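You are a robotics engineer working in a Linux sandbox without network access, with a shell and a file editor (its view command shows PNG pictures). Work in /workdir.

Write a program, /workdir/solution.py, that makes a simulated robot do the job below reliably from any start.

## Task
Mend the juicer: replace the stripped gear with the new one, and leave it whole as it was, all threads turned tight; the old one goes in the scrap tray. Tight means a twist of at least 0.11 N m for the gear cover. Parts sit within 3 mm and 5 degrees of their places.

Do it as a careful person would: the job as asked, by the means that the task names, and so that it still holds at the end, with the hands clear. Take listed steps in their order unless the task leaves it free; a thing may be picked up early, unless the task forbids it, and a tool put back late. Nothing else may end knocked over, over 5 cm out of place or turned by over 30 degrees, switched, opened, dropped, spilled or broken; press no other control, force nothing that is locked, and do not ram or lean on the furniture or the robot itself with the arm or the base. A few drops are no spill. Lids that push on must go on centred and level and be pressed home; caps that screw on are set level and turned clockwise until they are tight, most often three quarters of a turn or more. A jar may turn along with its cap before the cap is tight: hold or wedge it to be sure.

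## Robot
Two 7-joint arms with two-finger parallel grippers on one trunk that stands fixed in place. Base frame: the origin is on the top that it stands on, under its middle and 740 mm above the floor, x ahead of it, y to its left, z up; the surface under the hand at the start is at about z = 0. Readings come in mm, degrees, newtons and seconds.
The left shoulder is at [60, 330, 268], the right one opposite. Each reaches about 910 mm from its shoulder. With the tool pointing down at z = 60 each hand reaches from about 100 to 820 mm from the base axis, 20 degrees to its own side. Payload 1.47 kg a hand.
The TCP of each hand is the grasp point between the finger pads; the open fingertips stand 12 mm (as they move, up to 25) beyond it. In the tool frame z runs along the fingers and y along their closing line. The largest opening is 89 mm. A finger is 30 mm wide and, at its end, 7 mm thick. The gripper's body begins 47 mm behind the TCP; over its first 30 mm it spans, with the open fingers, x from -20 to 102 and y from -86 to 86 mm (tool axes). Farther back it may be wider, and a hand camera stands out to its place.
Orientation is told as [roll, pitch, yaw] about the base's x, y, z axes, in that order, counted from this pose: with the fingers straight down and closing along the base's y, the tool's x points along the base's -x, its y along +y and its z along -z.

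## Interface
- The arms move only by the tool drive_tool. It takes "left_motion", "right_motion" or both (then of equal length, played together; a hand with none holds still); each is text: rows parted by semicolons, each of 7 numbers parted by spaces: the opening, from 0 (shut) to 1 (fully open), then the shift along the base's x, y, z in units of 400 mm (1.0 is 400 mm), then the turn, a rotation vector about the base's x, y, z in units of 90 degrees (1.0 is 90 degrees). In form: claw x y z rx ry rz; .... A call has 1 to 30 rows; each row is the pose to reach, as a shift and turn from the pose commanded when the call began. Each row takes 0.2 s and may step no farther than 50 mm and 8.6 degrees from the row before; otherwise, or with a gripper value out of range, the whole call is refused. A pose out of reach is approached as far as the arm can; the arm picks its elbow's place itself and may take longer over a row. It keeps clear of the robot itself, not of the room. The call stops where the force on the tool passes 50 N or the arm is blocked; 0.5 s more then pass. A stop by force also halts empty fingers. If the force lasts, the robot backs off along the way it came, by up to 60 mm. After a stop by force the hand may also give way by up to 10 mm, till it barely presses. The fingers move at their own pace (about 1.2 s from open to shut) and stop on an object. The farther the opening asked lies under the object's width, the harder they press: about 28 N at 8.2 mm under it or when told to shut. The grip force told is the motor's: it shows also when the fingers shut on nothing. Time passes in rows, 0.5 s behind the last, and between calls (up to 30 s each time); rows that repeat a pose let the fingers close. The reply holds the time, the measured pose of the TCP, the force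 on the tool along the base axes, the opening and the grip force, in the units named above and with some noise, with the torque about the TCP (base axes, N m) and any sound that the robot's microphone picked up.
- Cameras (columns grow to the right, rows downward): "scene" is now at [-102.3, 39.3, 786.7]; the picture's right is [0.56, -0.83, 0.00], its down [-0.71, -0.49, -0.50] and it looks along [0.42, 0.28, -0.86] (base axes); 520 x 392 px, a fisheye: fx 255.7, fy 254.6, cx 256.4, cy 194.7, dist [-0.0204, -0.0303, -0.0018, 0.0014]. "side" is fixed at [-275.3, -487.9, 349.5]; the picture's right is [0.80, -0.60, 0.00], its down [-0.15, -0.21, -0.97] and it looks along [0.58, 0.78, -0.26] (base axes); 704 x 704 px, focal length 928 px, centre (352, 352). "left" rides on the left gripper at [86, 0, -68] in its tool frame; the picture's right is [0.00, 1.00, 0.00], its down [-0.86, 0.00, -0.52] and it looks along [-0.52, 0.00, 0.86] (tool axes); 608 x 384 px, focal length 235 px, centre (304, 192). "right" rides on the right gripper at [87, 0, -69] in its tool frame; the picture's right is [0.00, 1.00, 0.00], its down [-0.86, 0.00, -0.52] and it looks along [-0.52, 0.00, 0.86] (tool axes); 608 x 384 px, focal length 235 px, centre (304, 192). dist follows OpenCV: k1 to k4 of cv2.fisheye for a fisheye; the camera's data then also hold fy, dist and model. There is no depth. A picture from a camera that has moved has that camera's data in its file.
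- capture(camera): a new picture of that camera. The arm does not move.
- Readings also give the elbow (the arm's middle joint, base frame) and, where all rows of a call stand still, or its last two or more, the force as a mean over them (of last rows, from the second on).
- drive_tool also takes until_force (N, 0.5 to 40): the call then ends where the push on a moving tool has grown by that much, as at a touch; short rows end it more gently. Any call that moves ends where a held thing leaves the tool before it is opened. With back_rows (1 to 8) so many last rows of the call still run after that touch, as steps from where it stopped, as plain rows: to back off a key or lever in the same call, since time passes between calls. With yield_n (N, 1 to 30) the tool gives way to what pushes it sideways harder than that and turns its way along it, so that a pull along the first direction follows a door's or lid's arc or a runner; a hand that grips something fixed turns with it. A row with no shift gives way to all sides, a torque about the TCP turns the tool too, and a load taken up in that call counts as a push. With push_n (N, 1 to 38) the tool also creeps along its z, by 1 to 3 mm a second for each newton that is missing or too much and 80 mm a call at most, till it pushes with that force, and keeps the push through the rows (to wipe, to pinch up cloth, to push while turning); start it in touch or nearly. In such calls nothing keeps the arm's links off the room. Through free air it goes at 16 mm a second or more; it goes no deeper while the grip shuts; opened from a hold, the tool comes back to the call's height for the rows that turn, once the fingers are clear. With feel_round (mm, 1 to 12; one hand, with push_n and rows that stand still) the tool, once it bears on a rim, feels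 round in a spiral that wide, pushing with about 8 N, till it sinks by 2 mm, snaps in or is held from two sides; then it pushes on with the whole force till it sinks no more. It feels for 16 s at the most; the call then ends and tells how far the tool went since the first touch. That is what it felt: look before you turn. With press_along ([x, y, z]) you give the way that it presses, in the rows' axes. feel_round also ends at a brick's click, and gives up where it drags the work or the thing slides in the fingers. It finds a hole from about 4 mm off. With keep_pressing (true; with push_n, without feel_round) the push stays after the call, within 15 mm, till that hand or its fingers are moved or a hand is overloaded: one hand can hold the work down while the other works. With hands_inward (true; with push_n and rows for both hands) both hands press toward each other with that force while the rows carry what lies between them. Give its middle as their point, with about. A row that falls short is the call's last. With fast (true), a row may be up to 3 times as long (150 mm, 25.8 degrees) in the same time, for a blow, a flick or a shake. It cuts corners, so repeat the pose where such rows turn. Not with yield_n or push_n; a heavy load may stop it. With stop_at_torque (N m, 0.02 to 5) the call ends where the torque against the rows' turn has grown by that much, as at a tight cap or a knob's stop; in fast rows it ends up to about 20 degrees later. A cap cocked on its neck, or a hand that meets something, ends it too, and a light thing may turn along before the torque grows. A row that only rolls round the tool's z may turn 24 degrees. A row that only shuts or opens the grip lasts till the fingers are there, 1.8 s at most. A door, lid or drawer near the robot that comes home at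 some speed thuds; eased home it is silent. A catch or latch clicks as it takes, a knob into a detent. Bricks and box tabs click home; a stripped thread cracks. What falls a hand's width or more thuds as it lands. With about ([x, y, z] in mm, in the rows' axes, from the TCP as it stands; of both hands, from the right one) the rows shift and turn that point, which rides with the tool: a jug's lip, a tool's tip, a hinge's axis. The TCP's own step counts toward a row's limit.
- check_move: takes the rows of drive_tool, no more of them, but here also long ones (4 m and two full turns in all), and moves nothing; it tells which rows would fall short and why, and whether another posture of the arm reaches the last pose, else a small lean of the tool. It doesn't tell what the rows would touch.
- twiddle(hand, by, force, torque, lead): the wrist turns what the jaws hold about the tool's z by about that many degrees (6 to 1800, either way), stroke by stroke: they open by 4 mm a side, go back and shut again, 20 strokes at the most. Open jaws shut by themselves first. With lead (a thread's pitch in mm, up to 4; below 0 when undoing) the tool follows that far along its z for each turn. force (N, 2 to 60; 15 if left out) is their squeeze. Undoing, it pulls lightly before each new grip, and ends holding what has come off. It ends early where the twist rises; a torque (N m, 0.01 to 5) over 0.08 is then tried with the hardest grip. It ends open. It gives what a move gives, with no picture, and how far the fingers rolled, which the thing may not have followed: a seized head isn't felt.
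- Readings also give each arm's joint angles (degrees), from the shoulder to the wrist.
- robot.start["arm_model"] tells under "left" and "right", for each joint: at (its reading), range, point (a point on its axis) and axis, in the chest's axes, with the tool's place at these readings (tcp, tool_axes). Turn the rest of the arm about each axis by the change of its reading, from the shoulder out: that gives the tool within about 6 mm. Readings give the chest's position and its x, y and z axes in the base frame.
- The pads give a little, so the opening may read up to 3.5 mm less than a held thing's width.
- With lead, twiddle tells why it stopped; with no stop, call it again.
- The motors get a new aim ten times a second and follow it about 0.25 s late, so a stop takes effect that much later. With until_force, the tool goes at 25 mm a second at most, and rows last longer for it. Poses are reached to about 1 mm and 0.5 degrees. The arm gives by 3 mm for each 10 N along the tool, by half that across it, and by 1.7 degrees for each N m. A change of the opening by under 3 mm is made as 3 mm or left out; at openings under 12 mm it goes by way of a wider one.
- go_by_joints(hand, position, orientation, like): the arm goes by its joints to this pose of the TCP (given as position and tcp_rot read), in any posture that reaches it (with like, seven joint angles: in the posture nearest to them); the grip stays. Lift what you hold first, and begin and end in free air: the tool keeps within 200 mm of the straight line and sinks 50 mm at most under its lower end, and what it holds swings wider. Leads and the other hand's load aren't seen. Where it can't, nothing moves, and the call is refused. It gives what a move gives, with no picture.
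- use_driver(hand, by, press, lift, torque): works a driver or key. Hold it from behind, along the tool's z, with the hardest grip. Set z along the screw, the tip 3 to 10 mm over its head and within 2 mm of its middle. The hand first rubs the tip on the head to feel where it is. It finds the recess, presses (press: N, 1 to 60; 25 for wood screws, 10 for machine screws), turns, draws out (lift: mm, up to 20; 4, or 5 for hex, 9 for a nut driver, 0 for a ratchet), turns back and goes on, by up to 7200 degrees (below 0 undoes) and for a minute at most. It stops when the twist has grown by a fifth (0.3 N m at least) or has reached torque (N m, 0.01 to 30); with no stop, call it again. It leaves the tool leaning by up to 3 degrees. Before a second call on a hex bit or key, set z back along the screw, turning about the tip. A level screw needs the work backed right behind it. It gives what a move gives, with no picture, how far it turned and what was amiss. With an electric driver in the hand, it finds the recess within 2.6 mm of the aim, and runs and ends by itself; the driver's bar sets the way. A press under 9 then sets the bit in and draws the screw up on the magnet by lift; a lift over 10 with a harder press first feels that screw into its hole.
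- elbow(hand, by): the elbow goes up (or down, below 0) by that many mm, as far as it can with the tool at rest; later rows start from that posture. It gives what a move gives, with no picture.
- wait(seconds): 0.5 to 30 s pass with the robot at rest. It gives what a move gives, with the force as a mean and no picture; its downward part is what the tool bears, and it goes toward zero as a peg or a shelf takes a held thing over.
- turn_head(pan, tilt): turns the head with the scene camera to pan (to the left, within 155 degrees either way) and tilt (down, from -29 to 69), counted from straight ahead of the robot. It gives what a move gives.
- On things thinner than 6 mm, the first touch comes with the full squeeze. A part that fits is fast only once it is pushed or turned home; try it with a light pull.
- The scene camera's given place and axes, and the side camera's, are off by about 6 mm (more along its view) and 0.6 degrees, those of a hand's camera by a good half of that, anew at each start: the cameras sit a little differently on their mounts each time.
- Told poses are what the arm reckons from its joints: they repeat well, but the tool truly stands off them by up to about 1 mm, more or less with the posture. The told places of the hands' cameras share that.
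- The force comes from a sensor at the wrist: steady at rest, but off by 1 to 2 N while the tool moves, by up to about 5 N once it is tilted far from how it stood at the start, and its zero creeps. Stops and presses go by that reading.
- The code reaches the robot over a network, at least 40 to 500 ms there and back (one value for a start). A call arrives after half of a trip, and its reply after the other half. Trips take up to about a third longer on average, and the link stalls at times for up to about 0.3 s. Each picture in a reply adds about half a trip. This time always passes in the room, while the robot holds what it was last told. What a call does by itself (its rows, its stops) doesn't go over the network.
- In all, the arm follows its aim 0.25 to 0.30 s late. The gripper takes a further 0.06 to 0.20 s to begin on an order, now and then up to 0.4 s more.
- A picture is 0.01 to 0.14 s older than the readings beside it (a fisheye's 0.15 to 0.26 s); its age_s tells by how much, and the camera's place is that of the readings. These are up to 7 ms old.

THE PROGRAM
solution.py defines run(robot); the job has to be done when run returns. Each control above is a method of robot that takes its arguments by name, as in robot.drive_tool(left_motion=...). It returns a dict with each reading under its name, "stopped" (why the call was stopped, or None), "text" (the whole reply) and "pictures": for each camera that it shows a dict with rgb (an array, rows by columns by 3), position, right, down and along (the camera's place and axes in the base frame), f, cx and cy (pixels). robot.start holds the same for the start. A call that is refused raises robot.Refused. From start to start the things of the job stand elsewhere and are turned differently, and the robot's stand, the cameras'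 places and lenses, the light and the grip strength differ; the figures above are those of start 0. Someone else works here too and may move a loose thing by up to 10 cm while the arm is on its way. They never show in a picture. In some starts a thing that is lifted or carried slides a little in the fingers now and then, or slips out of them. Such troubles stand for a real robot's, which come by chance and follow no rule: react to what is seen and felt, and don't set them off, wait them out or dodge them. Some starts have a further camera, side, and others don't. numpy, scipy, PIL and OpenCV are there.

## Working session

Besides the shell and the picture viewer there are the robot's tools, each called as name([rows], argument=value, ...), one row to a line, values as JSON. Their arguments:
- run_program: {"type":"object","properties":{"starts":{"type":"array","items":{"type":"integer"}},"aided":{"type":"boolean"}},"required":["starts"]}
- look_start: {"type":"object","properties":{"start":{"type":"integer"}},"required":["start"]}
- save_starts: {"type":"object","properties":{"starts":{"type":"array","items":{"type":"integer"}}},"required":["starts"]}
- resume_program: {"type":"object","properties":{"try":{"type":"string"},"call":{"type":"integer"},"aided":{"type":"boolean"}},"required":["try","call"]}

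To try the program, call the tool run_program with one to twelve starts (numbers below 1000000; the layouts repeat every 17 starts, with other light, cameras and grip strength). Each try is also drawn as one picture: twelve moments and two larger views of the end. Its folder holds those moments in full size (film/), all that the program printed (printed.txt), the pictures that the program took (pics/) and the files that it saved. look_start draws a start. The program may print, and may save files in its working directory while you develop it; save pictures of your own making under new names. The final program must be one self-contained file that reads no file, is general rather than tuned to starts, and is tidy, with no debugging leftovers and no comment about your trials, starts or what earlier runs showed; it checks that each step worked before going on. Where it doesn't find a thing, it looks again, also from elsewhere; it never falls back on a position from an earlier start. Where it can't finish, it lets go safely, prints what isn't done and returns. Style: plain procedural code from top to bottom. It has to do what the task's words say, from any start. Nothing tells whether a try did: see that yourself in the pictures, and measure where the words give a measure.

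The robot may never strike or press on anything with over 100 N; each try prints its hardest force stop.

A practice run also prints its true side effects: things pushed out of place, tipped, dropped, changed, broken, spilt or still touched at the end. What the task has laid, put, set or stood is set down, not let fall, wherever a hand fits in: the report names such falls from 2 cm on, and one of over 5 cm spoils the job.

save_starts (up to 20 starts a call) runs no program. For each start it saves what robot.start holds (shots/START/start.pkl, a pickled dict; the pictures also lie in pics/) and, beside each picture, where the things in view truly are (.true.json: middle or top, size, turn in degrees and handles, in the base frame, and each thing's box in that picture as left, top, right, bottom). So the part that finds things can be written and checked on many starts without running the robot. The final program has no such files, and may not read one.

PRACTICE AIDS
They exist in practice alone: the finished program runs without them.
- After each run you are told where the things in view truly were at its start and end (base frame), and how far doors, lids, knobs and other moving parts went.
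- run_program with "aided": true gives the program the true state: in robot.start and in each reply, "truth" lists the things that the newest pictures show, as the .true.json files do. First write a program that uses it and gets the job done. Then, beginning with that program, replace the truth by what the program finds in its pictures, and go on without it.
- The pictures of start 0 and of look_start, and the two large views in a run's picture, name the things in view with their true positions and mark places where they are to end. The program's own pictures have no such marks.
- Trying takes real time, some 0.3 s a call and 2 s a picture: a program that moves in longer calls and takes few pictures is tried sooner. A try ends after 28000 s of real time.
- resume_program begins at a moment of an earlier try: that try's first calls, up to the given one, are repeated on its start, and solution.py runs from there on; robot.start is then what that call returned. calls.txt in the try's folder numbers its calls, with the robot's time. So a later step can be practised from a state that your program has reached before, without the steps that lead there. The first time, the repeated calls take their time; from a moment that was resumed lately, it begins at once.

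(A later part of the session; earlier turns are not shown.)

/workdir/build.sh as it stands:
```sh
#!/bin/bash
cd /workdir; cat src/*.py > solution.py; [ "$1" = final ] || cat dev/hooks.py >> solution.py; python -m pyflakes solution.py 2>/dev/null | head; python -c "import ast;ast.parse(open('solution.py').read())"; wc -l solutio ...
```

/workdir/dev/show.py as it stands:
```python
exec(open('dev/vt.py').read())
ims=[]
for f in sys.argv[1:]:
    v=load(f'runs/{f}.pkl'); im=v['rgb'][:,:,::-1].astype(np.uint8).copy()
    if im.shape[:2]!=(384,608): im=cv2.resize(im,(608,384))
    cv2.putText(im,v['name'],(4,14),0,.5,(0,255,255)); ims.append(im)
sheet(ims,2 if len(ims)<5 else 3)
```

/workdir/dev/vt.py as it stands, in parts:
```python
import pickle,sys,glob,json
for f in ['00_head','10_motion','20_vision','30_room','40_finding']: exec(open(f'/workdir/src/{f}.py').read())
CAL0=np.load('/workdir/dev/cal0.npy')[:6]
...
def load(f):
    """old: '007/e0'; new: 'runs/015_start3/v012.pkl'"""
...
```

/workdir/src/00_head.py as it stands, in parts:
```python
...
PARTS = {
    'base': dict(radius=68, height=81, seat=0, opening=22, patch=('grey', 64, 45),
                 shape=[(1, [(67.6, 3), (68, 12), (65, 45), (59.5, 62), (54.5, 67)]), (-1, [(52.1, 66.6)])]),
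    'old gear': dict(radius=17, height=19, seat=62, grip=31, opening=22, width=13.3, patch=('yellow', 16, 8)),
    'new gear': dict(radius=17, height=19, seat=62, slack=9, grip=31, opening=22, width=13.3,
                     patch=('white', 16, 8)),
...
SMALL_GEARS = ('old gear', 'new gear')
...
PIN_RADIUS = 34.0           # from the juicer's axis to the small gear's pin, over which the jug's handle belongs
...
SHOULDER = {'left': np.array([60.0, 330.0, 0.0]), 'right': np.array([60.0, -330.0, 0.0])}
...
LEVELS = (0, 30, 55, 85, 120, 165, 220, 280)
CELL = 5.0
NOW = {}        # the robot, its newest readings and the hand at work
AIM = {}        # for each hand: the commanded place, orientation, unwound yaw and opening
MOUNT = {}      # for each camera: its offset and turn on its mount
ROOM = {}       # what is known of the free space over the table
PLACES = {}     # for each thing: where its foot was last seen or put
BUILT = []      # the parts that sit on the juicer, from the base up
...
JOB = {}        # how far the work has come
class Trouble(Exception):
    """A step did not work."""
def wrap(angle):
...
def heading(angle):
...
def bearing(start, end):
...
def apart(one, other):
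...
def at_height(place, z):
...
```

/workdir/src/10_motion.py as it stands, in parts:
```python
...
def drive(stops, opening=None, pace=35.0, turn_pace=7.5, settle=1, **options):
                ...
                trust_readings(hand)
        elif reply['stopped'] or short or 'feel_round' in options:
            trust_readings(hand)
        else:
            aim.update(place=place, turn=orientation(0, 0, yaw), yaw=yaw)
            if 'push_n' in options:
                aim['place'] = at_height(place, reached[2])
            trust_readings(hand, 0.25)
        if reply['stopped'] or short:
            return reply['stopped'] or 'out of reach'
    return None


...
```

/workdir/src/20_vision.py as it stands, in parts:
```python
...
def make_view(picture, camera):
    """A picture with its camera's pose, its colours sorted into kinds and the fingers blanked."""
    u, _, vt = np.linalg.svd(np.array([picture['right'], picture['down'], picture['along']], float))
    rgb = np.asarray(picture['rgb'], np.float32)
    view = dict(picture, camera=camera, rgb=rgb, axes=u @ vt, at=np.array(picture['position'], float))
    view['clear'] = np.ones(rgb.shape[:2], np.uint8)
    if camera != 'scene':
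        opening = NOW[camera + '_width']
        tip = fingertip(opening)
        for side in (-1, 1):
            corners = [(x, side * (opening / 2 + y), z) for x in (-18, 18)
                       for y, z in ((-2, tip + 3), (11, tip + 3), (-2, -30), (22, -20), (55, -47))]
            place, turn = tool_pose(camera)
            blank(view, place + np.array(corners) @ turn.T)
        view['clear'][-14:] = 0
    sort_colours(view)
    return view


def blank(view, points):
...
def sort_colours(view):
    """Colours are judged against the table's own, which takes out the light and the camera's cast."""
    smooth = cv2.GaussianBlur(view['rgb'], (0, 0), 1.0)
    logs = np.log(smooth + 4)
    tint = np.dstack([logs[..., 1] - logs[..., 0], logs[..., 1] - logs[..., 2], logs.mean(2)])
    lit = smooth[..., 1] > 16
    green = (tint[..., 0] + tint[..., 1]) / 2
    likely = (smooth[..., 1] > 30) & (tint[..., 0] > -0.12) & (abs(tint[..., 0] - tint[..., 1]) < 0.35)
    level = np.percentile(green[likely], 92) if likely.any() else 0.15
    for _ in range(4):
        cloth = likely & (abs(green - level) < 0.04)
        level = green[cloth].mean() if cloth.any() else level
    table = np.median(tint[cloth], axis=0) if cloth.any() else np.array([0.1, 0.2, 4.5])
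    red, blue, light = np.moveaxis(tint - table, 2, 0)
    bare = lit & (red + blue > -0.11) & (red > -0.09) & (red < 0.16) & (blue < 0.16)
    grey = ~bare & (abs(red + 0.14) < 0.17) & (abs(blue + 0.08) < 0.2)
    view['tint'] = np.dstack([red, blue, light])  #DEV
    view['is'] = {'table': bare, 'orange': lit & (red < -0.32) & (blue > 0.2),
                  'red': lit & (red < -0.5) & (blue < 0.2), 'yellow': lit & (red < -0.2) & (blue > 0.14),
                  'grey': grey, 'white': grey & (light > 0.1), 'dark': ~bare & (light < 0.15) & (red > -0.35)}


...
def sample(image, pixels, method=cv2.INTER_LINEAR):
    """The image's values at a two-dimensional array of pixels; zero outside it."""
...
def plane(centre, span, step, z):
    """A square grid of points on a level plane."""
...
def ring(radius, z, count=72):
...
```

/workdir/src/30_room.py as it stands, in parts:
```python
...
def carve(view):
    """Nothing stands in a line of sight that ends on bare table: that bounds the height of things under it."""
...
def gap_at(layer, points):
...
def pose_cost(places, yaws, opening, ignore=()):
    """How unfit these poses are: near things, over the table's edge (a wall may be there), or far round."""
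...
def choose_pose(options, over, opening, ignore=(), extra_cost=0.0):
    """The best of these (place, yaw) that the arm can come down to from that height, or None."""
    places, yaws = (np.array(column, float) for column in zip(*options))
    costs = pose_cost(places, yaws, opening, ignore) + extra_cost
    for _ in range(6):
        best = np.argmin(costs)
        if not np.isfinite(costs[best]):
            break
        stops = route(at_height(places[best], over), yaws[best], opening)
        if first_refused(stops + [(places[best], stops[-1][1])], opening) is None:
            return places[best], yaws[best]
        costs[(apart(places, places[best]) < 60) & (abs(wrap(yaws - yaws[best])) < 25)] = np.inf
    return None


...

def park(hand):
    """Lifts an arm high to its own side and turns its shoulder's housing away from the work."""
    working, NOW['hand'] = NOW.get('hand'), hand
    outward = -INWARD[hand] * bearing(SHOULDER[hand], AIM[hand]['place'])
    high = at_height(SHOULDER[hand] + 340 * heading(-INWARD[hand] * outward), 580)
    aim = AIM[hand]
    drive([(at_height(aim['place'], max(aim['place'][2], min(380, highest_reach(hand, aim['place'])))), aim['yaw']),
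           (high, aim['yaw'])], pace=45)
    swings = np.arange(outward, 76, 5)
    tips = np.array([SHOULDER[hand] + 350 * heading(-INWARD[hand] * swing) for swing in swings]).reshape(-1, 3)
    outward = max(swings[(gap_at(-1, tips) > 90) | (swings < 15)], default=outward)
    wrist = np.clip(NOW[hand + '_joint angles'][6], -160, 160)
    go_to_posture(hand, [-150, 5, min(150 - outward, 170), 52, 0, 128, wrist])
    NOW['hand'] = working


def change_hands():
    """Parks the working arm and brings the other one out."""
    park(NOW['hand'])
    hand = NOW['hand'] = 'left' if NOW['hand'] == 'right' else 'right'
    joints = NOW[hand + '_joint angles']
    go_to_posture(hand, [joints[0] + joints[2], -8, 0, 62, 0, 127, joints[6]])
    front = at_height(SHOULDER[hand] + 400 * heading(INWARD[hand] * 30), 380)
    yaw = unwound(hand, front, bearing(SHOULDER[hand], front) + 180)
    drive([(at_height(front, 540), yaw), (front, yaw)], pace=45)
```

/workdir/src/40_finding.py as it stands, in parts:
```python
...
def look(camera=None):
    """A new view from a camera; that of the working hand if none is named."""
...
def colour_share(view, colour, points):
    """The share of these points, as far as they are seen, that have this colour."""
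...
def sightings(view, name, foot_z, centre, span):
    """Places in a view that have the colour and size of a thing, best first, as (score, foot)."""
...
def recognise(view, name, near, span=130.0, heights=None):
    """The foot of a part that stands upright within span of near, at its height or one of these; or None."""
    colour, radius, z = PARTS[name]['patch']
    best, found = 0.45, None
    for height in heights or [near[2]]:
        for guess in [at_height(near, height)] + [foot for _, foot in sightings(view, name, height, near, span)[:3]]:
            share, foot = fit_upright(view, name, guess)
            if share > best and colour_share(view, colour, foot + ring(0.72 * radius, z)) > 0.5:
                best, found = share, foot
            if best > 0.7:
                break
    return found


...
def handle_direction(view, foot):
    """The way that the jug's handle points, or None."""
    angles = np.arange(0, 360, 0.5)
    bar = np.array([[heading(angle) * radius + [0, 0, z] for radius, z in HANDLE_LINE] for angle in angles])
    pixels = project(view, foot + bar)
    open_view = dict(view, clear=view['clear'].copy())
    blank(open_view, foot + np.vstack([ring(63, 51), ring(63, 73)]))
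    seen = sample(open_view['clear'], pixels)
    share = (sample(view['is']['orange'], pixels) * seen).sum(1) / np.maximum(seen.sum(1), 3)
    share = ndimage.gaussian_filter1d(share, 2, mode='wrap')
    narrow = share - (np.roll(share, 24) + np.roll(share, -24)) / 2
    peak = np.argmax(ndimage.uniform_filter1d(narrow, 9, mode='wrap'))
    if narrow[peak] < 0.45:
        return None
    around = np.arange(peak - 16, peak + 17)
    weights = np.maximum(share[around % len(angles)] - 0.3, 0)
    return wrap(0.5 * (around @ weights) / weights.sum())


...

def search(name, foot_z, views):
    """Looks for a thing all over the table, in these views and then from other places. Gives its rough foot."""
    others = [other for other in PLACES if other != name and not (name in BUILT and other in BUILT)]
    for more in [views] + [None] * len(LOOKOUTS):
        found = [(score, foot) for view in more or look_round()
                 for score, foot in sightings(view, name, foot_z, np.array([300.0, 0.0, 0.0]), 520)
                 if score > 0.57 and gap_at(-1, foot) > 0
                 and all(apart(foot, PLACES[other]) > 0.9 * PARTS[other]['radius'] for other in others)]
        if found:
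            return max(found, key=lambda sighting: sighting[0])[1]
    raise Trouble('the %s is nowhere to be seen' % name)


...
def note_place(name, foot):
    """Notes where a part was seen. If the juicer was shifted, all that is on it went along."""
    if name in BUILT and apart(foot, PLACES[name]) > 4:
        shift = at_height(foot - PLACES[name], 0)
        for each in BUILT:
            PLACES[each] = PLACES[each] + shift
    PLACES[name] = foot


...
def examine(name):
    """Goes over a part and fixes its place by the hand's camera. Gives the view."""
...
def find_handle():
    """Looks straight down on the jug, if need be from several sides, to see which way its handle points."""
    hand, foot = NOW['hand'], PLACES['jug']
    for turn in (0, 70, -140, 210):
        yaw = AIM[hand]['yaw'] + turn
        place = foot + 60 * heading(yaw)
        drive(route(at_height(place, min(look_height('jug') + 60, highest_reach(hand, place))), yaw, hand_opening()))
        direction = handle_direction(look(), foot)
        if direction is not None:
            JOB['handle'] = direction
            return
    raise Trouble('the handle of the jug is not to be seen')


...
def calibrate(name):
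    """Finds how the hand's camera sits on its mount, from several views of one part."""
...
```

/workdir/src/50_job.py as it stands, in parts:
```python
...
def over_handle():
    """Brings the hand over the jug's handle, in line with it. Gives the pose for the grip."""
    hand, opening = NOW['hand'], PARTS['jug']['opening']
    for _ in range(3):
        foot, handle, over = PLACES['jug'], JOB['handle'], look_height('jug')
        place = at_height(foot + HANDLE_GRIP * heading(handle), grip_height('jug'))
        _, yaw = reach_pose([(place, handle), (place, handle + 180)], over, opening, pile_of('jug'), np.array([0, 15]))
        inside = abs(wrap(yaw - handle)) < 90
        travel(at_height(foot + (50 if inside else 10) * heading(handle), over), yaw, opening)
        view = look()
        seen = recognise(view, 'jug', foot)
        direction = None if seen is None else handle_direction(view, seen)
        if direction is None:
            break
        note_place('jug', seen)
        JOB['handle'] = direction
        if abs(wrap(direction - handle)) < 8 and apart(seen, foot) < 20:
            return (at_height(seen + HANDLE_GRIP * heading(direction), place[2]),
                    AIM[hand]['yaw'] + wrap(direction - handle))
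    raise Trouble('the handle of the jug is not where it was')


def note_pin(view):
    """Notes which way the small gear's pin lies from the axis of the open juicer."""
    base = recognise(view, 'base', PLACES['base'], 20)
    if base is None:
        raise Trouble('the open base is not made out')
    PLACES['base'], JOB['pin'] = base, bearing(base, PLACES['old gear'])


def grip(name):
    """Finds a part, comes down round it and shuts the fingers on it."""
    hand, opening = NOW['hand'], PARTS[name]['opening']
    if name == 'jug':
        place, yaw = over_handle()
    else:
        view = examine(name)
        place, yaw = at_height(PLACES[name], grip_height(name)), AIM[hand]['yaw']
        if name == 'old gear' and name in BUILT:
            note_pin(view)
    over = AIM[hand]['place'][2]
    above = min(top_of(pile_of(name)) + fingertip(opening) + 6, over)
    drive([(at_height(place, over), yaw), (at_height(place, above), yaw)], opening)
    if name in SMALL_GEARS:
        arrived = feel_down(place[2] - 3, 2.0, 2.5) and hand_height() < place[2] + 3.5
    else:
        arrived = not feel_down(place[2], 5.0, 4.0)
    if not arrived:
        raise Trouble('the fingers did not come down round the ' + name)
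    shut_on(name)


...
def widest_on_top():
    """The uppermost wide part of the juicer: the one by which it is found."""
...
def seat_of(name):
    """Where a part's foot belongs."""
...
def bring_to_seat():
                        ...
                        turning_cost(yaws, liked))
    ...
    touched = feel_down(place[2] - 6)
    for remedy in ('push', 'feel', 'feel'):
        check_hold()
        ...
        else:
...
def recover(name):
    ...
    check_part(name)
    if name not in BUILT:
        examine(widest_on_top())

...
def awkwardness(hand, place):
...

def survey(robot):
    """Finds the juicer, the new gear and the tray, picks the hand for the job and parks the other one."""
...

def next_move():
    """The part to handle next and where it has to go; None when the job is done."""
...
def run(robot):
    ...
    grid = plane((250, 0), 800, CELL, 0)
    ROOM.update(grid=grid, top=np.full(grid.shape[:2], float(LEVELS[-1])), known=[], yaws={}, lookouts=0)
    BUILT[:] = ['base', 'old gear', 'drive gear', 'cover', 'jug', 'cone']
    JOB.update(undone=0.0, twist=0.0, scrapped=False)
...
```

View /workdir/pics/a.png

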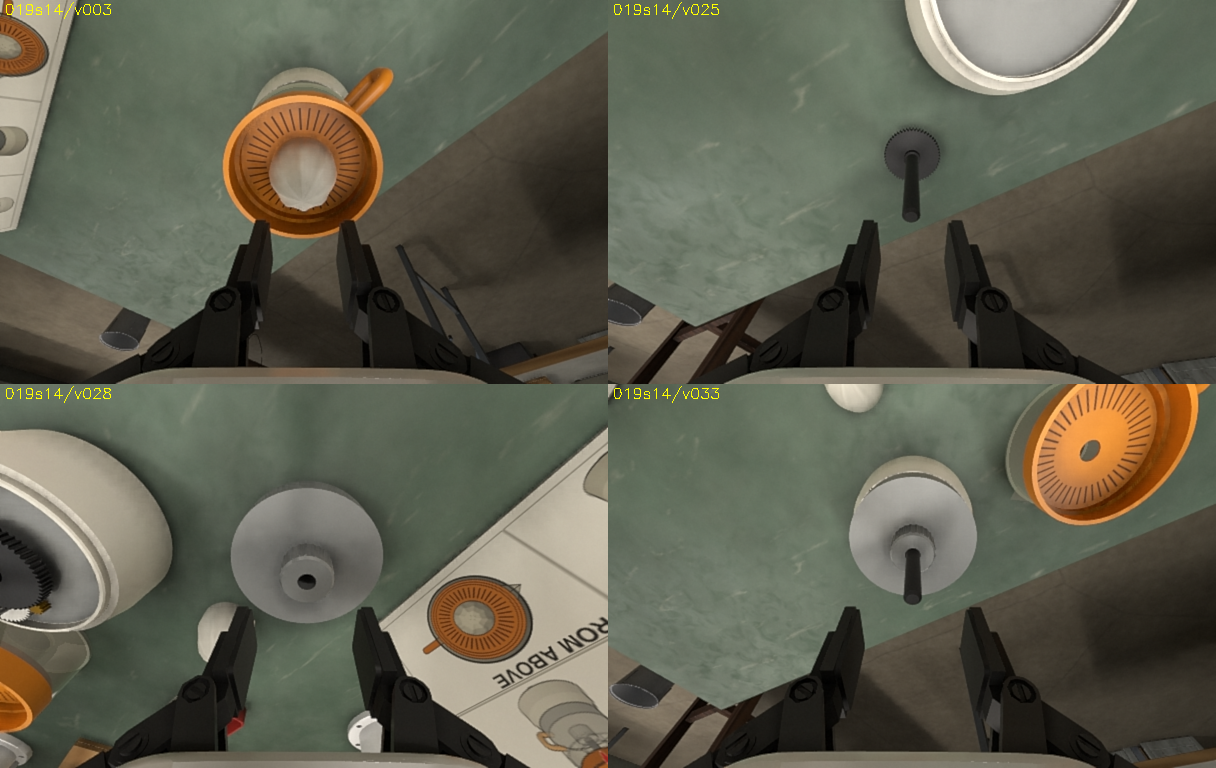

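```bash
cd /workdir && cp -r src /tmp/src_v2 && python - <<'E'
import re
def sub(f,a,b,n=1):
    s=open(f).read(); assert s.count(a)>=1,(f,a); assert n==0 or s.count(a)==n,(f,a,s.count(a)); open(f,'w').write(s.replace(a,b))
H,M,V,R,F,J=['src/%s.py'%x for x in ('00_head','10_motion','20_vision','30_room','40_finding','50_job')]
# colours
sub(V,"""    view['is'] = {'table': bare, 'orange': lit & (red < -0.32) & (blue > 0.2),
                  'red': lit & (red < -0.5) & (blue < 0.2), 'yellow': lit & (red < -0.2) & (blue > 0.14),""",
"""    warm = blue > 0.04 + 0.6 * np.maximum(-red - 0.5, 0)
    view['is'] = {'table': bare, 'orange': lit & (red < -0.32) & warm,
                  'red': lit & (red < -0.45) & ~warm, 'yellow': lit & (red < -0.2) & (blue > 0.14),""")
sub(F,"""    best, found = 0.45, None
    for height""","""    marks = ring(59.3, 71.8) if name == 'jug' else ring(0.72 * radius, z)
    best, found = 0.45, None
    for height""")
sub(F,"colour_share(view, colour, foot + ring(0.72 * radius, z)) > 0.5","colour_share(view, colour, foot + marks) > 0.5")
# reach memory
sub(M,"""        if reply['stopped'] or short:
            return""","""        if short:
            ROOM['beyond reach'].append((hand, *stops[-1]))
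        if reply['stopped'] or short:
            return""")
sub(R,"""    costs = pose_cost(places, yaws, opening, ignore) + extra_cost
""","""    costs = pose_cost(places, yaws, opening, ignore) + extra_cost
    for hand, place, yaw in ROOM['beyond reach']:
        costs += 500 * (hand == NOW['hand']) * (apart(places, place) < 60) * (abs(wrap(yaws - yaw)) < 25)
""")
sub(J,"known=[], yaws={}, lookouts=0)","known=[], yaws={}, lookouts=0)\n    ROOM['beyond reach'], ROOM['misses'] = [], []")
# search with misses
sub(F,"""                 if score > 0.57 and gap_at(-1, foot) > 0
""","""                 if score > 0.57 and gap_at(-1, foot) > 0 and not missed_at(name, foot)
""")
sub(F,"""    raise Trouble('the %s is nowhere to be seen' % name)""","""    ROOM['misses'].clear()
    raise Trouble('the %s is nowhere to be seen' % name)""")
sub(F,"""def search(name, foot_z, views):""",'''def missed_at(name, place):
    """Whether a close look has already shown that the thing is not at this place."""
    return any(name == sought and apart(place, where) < 40 for sought, where in ROOM['misses'])


def search(name, foot_z, views):''')
sub(F,"""            return view
    raise Trouble('the %s is not where it was' % name)""","""            return view
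    ROOM['misses'].append((name, PLACES[name]))
    raise Trouble('the %s is not where it was' % name)""")
sub(F,"    if name in BUILT and apart(foot, PLACES[name]) > 4:","    if name in BUILT and name not in SMALL_GEARS and apart(foot, PLACES[name]) > 4:")
# pin
sub(J,'''def note_pin(view):
    """Notes which way the small gear's pin lies from the axis of the open juicer."""
    base = recognise(view, 'base', PLACES['base'], 20)
    if base is None:
        raise Trouble('the open base is not made out')
    PLACES['base'], JOB['pin'] = base, bearing(base, PLACES['old gear'])
''','''def note_pin(view, gear):
    """Notes where the open base stands and, if the gear sits on the pin, which way that lies from its axis."""
    base = recognise(view, 'base', at_height(PLACES[gear] - PIN_RADIUS * heading(JOB['pin']), 0))
    if base is None:
        raise Trouble('the open base is not made out')
    PLACES['base'] = base
    if abs(apart(base, PLACES[gear]) - PIN_RADIUS) < 2.5:
        JOB['pin'] = bearing(base, PLACES[gear])
    else:
        BUILT.remove(gear)
''')
sub(J,"            note_pin(view)\n","            note_pin(view, name)\n")
sub(J,"""    if name == 'jug':
        direction = handle_direction(view, PLACES[name])""","""    if name in SMALL_GEARS and name in BUILT:
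        note_pin(view, name)
    if name == 'jug':
        direction = handle_direction(view, PLACES[name])""")
sub(J,"    for remedy in ('push', 'feel', 'feel'):","    for remedy in ('feel' if name in SMALL_GEARS else 'push', 'feel', 'feel'):")
sub(J,"""    if name not in BUILT:
        examine(widest_on_top())""","""    if name not in BUILT and NOW['hand'] == JOB['main hand']:
        examine(widest_on_top())""")
s=open(J).read()
a=s.index('def survey(robot):'); b=s.index('def next_move():')
s=s[:a]+'''def find_juicer(views):
    """Finds the juicer, picks the hand for the job, parks the other one and measures the juicer from close by."""
    juicer = search('jug', PARTS['jug']['seat'], views)
    for name in BUILT:
        PLACES[name] = at_height(juicer, PARTS[name]['seat'])
    ROOM['known'] = [(juicer, 85)]
    ROOM.pop('gaps', None)
    main = min(SHOULDER, key=lambda hand: awkwardness(hand, juicer))
    if 'main hand' not in JOB:
        NOW['hand'] = main
        park(other_hand())
    elif main != NOW['hand']:
        change_hands()
    JOB['main hand'] = main
    views[:] = [look('scene')]
    calibrate('jug')
    for name in BUILT:
        PLACES[name] = at_height(PLACES['jug'], PARTS[name]['seat'])
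    views.append(find_handle())
    JOB['pin'] = JOB['handle']
    PLACES['old gear'] = seat_of('old gear')


def find_loose(name, views):
    PLACES[name] = search(name, 0, views)
    ROOM['known'].append((PLACES[name], PARTS[name]['radius'] + 12))
    ROOM.pop('gaps', None)


def insist(step, *arguments):
    """Does a step that changes nothing on the table, up to three times over."""
    for _ in range(2):
        try:
            return step(*arguments)
        except Trouble:
            pass
    return step(*arguments)


def survey(robot):
    """Finds the juicer, the new gear and the tray."""
    views = [make_view(robot.start['pictures'][camera], camera) for camera in ('scene', 'left', 'right')]
    for view in views:
        carve(view)
    NOW['hand'] = min(SHOULDER, key=lambda hand: abs(AIM[hand]['place'][1]))
    insist(find_juicer, views)
    for name in ('new gear', 'tray'):
        insist(find_loose, name, views)


'''+s[b:]
open(J,'w').write(s)
sub(F,'''to see which way its handle points."""''','''to note which way its handle points."""''')
sub(F,"""        direction = handle_direction(look(), foot)
        if direction is not None:
            JOB['handle'] = direction
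            return
""","""        view = look()
        direction = handle_direction(view, foot)
        if direction is not None:
            JOB['handle'] = direction
            return view
""")
sub(F,"""    share = (sample(view['is']['orange'], pixels) * seen).sum(1) / np.maximum(seen.sum(1), 3)""",
"""    orange = cv2.morphologyEx(view['is']['orange'].astype(np.uint8), cv2.MORPH_OPEN, np.ones((3, 3), np.uint8))
    share = (sample(orange, pixels) * seen).sum(1) / np.maximum(seen.sum(1), 3)""")
sub(R,"""def park(hand):""","""def other_hand():
    return 'left' if NOW['hand'] == 'right' else 'right'


def park(hand):""")
sub(R,"""NOW['hand'] = 'left' if NOW['hand'] == 'right' else 'right'""","""NOW['hand'] = other_hand()""")
E
cat > dev/t8.py <<'E'
# start-picture detection over saved shots
import pickle,json,time,sys,os
for f in ['00_head','10_motion','20_vision','30_room','40_finding']: exec(open(f'src/{f}.py').read())
BUILT[:]=['base','old gear','drive gear','cover','jug','cone']
for s in sorted(map(int,os.listdir('shots'))):
    if len(sys.argv)>1 and s<int(sys.argv[1]): continue
    st=pickle.load(open(f'shots/{s}/start.pkl','rb')); NOW.update(st); PLACES.clear(); ROOM.clear()
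    for c in('scene','left','right'): MOUNT[c]=np.zeros(6)
    ROOM['grid']=plane((250,0),800,CELL,0); ROOM['top']=np.full(ROOM['grid'].shape[:2],float(LEVELS[-1])); ROOM['known']=[]
    vs=[make_view(st['pictures'][c],c) for c in('scene','left','right')]
    for v in vs: carve(v)
    th=[t for c in st['pictures'] for t in json.load(open(f'shots/{s}/pics/000_{c}.true.json'))['things']]
    T={t['name']:np.array(t['centre']) for t in th if 'centre' in t}
    if 'scrap tray' not in T: T['scrap tray']=([np.array(t['top']) for t in th if t['name']=='press scrap']+[np.zeros(3)])[0]
    out=[]
    for n,z,tn in(('jug',89,'juicer base'),('new gear',0,'new gear'),('tray',0,'scrap tray')):
        L=sorted([(round(float(sc),2),int(apart(f,T.get(tn,np.zeros(3)))),v['camera'][0]) for v in vs for sc,f in sightings(v,n,z,np.array([300.,0,0]),520) if gap_at(-1,f)>0],reverse=True)
        good=[x for x in L if x[1]<=30][:1]; bad=[x for x in L if x[1]>30][:1]
        flag='!!' if bad and bad[0][0]>.57 and (not good or good[0][0]<bad[0][0]) else '? ' if not good or good[0][0]<=.57 else '  '
        out.append(flag+'%-11s X %-10s'%(''.join('%.2f/%d%s'%x for x in good),''.join('%.2f/%d%s'%x for x in bad)))
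    print('%4d'%s,' | '.join(out))
E
python dev/t8.py
```

```text
   0   1.11/6l     X 0.38/351r  |   0.88/6l     X 0.49/435r  |   0.83/19s    X           
   1   1.08/2r     X 0.30/473s  |   0.83/5s     X 0.48/592s  |   0.83/10r    X           
   2   1.11/5r     X 0.44/284r  |   0.74/2s     X 0.47/348l  |   0.84/3r     X           
   3   1.08/13s    X 0.36/505s  |   0.84/13s    X 0.50/526l  |   0.83/18s    X           
   4   1.08/6r     X 0.40/493s  |   0.85/6s     X 0.49/423s  |   0.83/12s    X           
   5   1.11/4l     X 0.22/561s  |   0.89/5l     X 0.49/213s  |   0.84/5s     X           
   6   1.10/5r     X 0.32/497s  |   0.91/1r     X 0.46/214s  |   0.84/5s     X           
   7   1.06/9s     X 0.28/507s  |   0.76/11s    X 0.50/439r  |   0.84/17s    X           
   8   0.87/6s     X 0.35/562s  |   0.91/3r     X 0.51/433l  |   0.84/3s     X           
   9   1.07/8l     X 0.28/479s  |   0.89/12s    X 0.51/539s  |   0.85/19s    X           
  10   1.10/6s     X 0.29/502s  |   0.89/4r     X 0.50/444l  |   0.82/6s     X           
  11   1.09/6s     X 0.31/430r  |   0.84/2s     X 0.50/355r  |   0.82/7s     X           
  12   1.11/6r     X 0.26/630s  |   0.72/4s     X 0.49/384r  |   0.84/5s     X           
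  13   1.08/13s    X 0.36/551s  |   0.85/18s    X 0.43/99s   |   0.83/17s    X           
  14   1.09/8l     X 0.39/562s  |   0.86/2s     X 0.50/402r  |   0.84/9s     X           
  15   1.11/7s     X 0.34/416s  |   0.82/7s     X 0.50/411r  |   0.83/3s     X           
  16   1.11/7s     X 0.34/291s  |   0.88/2r     X 0.49/179s  |   0.85/8s     X           
```

save_starts(starts=[100,101,102,103,104,105,106,107,108,109,110,111,112,113,114,115,116])

```text
shots/100: start.pkl, pics/000_scene.true.json, pics/000_right.true.json, pics/000_left.true.json, pics/000_side.true.json
shots/101: start.pkl, pics/000_scene.true.json, pics/000_right.true.json, pics/000_left.true.json, pics/000_side.true.json
shots/102: start.pkl, pics/000_scene.true.json, pics/000_right.true.json, pics/000_left.true.json, pics/000_side.true.json
shots/103: start.pkl, pics/000_scene.true.json, pics/000_right.true.json, pics/000_left.true.json, pics/000_side.true.json
shots/104: start.pkl, pics/000_scene.true.json, pics/000_right.true.json, pics/000_left.true.json, pics/000_side.true.json
shots/105: start.pkl, pics/000_scene.true.json, pics/000_right.true.json, pics/000_left.true.json, pics/000_side.true.json
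shots/106: start.pkl, pics/000_scene.true.json, pics/000_right.true.json, pics/000_left.true.json, pics/000_side.true.json
shots/107: start.pkl, pics/000_scene.true.json, pics/000_right.true.json, pics/000_left.true.json, pics/000_side.true.json
shots/108: start.pkl, pics/000_scene.true.json, pics/000_right.true.json, pics/000_left.true.json, pics/000_side.true.json
shots/109: start.pkl, pics/000_scene.true.json, pics/000_right.true.json, pics/000_left.true.json, pics/000_side.true.json
shots/110: start.pkl, pics/000_scene.true.json, pics/000_right.true.json, pics/000_left.true.json, pics/000_side.true.json
shots/111: start.pkl, pics/000_scene.true.json, pics/000_right.true.json, pics/000_left.true.json, pics/000_side.true.json
shots/112: start.pkl, pics/000_scene.true.json, pics/000_right.true.json, pics/000_left.true.json, pics/000_side.true.json
shots/113: start.pkl, pics/000_scene.true.json, pics/000_right.true.json, pics/000_left.true.json, pics/000_side.true.json
shots/114: start.pkl, pics/000_scene.true.json, pics/000_right.true.json, pics/000_left.true.json, pics/000_side.true.json
shots/115: start.pkl, pics/000_scene.true.json, pics/000_right.true.json, pics/000_left.true.json, pics/000_side.true.json
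shots/116: start.pkl, pics/000_scene.true.json, pics/000_right.true.json, pics/000_left.true.json, pics/000_side.true.json
```

save_starts(starts=[117,118,119,120,121,122,123,124,125,126,127,128,129,130,131,132,133,134,135,136])

```text
shots/117: start.pkl, pics/000_scene.true.json, pics/000_right.true.json, pics/000_left.true.json, pics/000_side.true.json
shots/118: start.pkl, pics/000_scene.true.json, pics/000_right.true.json, pics/000_left.true.json, pics/000_side.true.json
shots/119: start.pkl, pics/000_scene.true.json, pics/000_right.true.json, pics/000_left.true.json, pics/000_side.true.json
shots/120: start.pkl, pics/000_scene.true.json, pics/000_right.true.json, pics/000_left.true.json, pics/000_side.true.json
shots/121: start.pkl, pics/000_scene.true.json, pics/000_right.true.json, pics/000_left.true.json, pics/000_side.true.json
shots/122: start.pkl, pics/000_scene.true.json, pics/000_right.true.json, pics/000_left.true.json, pics/000_side.true.json
shots/123: start.pkl, pics/000_scene.true.json, pics/000_right.true.json, pics/000_left.true.json, pics/000_side.true.json
shots/124: start.pkl, pics/000_scene.true.json, pics/000_right.true.json, pics/000_left.true.json, pics/000_side.true.json
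shots/125: start.pkl, pics/000_scene.true.json, pics/000_right.true.json, pics/000_left.true.json, pics/000_side.true.json
shots/126: start.pkl, pics/000_scene.true.json, pics/000_right.true.json, pics/000_left.true.json, pics/000_side.true.json
shots/127: start.pkl, pics/000_scene.true.json, pics/000_right.true.json, pics/000_left.true.json, pics/000_side.true.json
shots/128: start.pkl, pics/000_scene.true.json, pics/000_right.true.json, pics/000_left.true.json, pics/000_side.true.json
shots/129: start.pkl, pics/000_scene.true.json, pics/000_right.true.json, pics/000_left.true.json, pics/000_side.true.json
shots/130: start.pkl, pics/000_scene.true.json, pics/000_right.true.json, pics/000_left.true.json, pics/000_side.true.json
shots/131: start.pkl, pics/000_scene.true.json, pics/000_right.true.json, pics/000_left.true.json, pics/000_side.true.json
shots/132: start.pkl, pics/000_scene.true.json, pics/000_right.true.json, pics/000_left.true.json, pics/000_side.true.json
shots/133: start.pkl, pics/000_scene.true.json, pics/000_right.true.json, pics/000_left.true.json, pics/000_side.true.json
shots/134: start.pkl, pics/000_scene.true.json, pics/000_right.true.json, pics/000_left.true.json, pics/000_side.true.json
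shots/135: start.pkl, pics/000_scene.true.json, pics/000_right.true.json, pics/000_left.true.json, pics/000_side.true.json
shots/136: start.pkl, pics/000_scene.true.json, pics/000_right.true.json, pics/000_left.true.json, pics/000_side.true.json
```

```bash
cd /workdir && python dev/t8.py 100 > /tmp/t8.txt; wc -l /tmp/t8.txt; grep -E '!!|\? ' /tmp/t8.txt; awk '{print}' /tmp/t8.txt | head -8; ./build.sh
```

```text
37 /tmp/t8.txt
 100   1.13/8s     X 0.21/409s  |   0.83/10s    X 0.50/406r  |   0.84/9s     X           
 101   1.12/9s     X 0.37/263r  |   0.89/2r     X 0.46/347s  |   0.84/0r     X           
 102   1.08/2r     X 0.39/339r  |   0.85/11s    X 0.49/430r  |   0.83/8s     X           
 103   1.10/3r     X 0.39/474s  |   0.80/8s     X 0.49/594r  |   0.84/8s     X           
 104   1.02/5s     X 0.18/284r  |   0.82/3s     X 0.49/343l  |   0.75/10r    X           
 105   1.06/2s     X 0.38/507s  |   0.80/5s     X 0.50/537s  |   0.83/2s     X           
 106   1.05/5s     X 0.35/488s  |   0.86/10s    X 0.49/424r  |   0.84/7s     X           
 107   1.07/5s     X 0.25/572s  |   0.91/4l     X 0.40/386l  |   0.84/1s     X           
1511 solution.py
```

```bash
cd /workdir && cat runs/019_start19/printed.txt | cut -c1-200 | head -5; n=$(grep -n -m1 '!!' runs/019_start19/log.txt | cut -d: -f1); sed -n "$((n-8)),$((n))p" runs/019_start19/log.txt | sed 's/  */ /g' | cut -c1-420; python dev/show.py 019_start19/v000 019_start19/v009 >/dev/null; cp runs/019_start19/film.png pics/b.png
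```

```text
t65 #45 !! move new gear table/grip new gear the fingers did not come down round the new gear
t86 #57 !! move new gear table/grip new gear/examine new gear the hand was stopped on its way: out of reach
t106 #69 !! move new gear table/grip new gear/examine new gear the hand was stopped on its way: out of reach
t125 #81 !! move new gear table/grip new gear/examine new gear the hand was stopped on its way: out of reach
t145 #93 !! move new gear table/grip new gear/examine new gear the hand was stopped on its way: out of reach
 #40 check_move left hand would fall short: row 1 (row 1: the arm would meet the robot's body; short by 2.0 mm and 27.0 degrees; no clear posture reaches the last pose from here; it does with the tool turned by [-15.
 #41 check_move every row is in reach
 #42 t61.7 drive ((left_motion 5)) [151.4, -244.4, 103.2] [0.3, -0.1, 164.9] F [0.0, 0.1, 0.1] M [-0.01, 0.0, 0.0] w 21.8 J7 79.5 
 #43 capture v016
 < recognise new gear [151.5 -244.7 0.0] = [151.4 -244.4 0.0] err [0.4 0.6]
 < examine new gear = {..} 
 #44 t63.4 drive ((left_motion 3)) [151.1, -244.8, 55.4] [0.2, -0.2, 164.9] F [0.1, 0.2, 0.7] M [-0.04, 0.03, 0.01] w 21.8 J7 81.1 left hand out of reach, approached as far as the arm can: row 2 (row 2: the arm would meet the robot's body; short by 6.0 mm and 0.0 degrees)
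 #45 t64.6 drive ((left_motion 14) (until_force 2.50)) [151.0, -244.7, 55.4] [0.3, -0.1, 164.9] F [0.1, 0.2, 0.4] M [-0.04, 0.02, 0.0] w 21.8 J7 81.2 left hand out of reach, approached as far as the arm can: row 2 (row 2: the arm would meet the robot's body; short by 4.0 mm and 0.0 degrees)
 !! Trouble('the fingers did not come down round the new gear')
```

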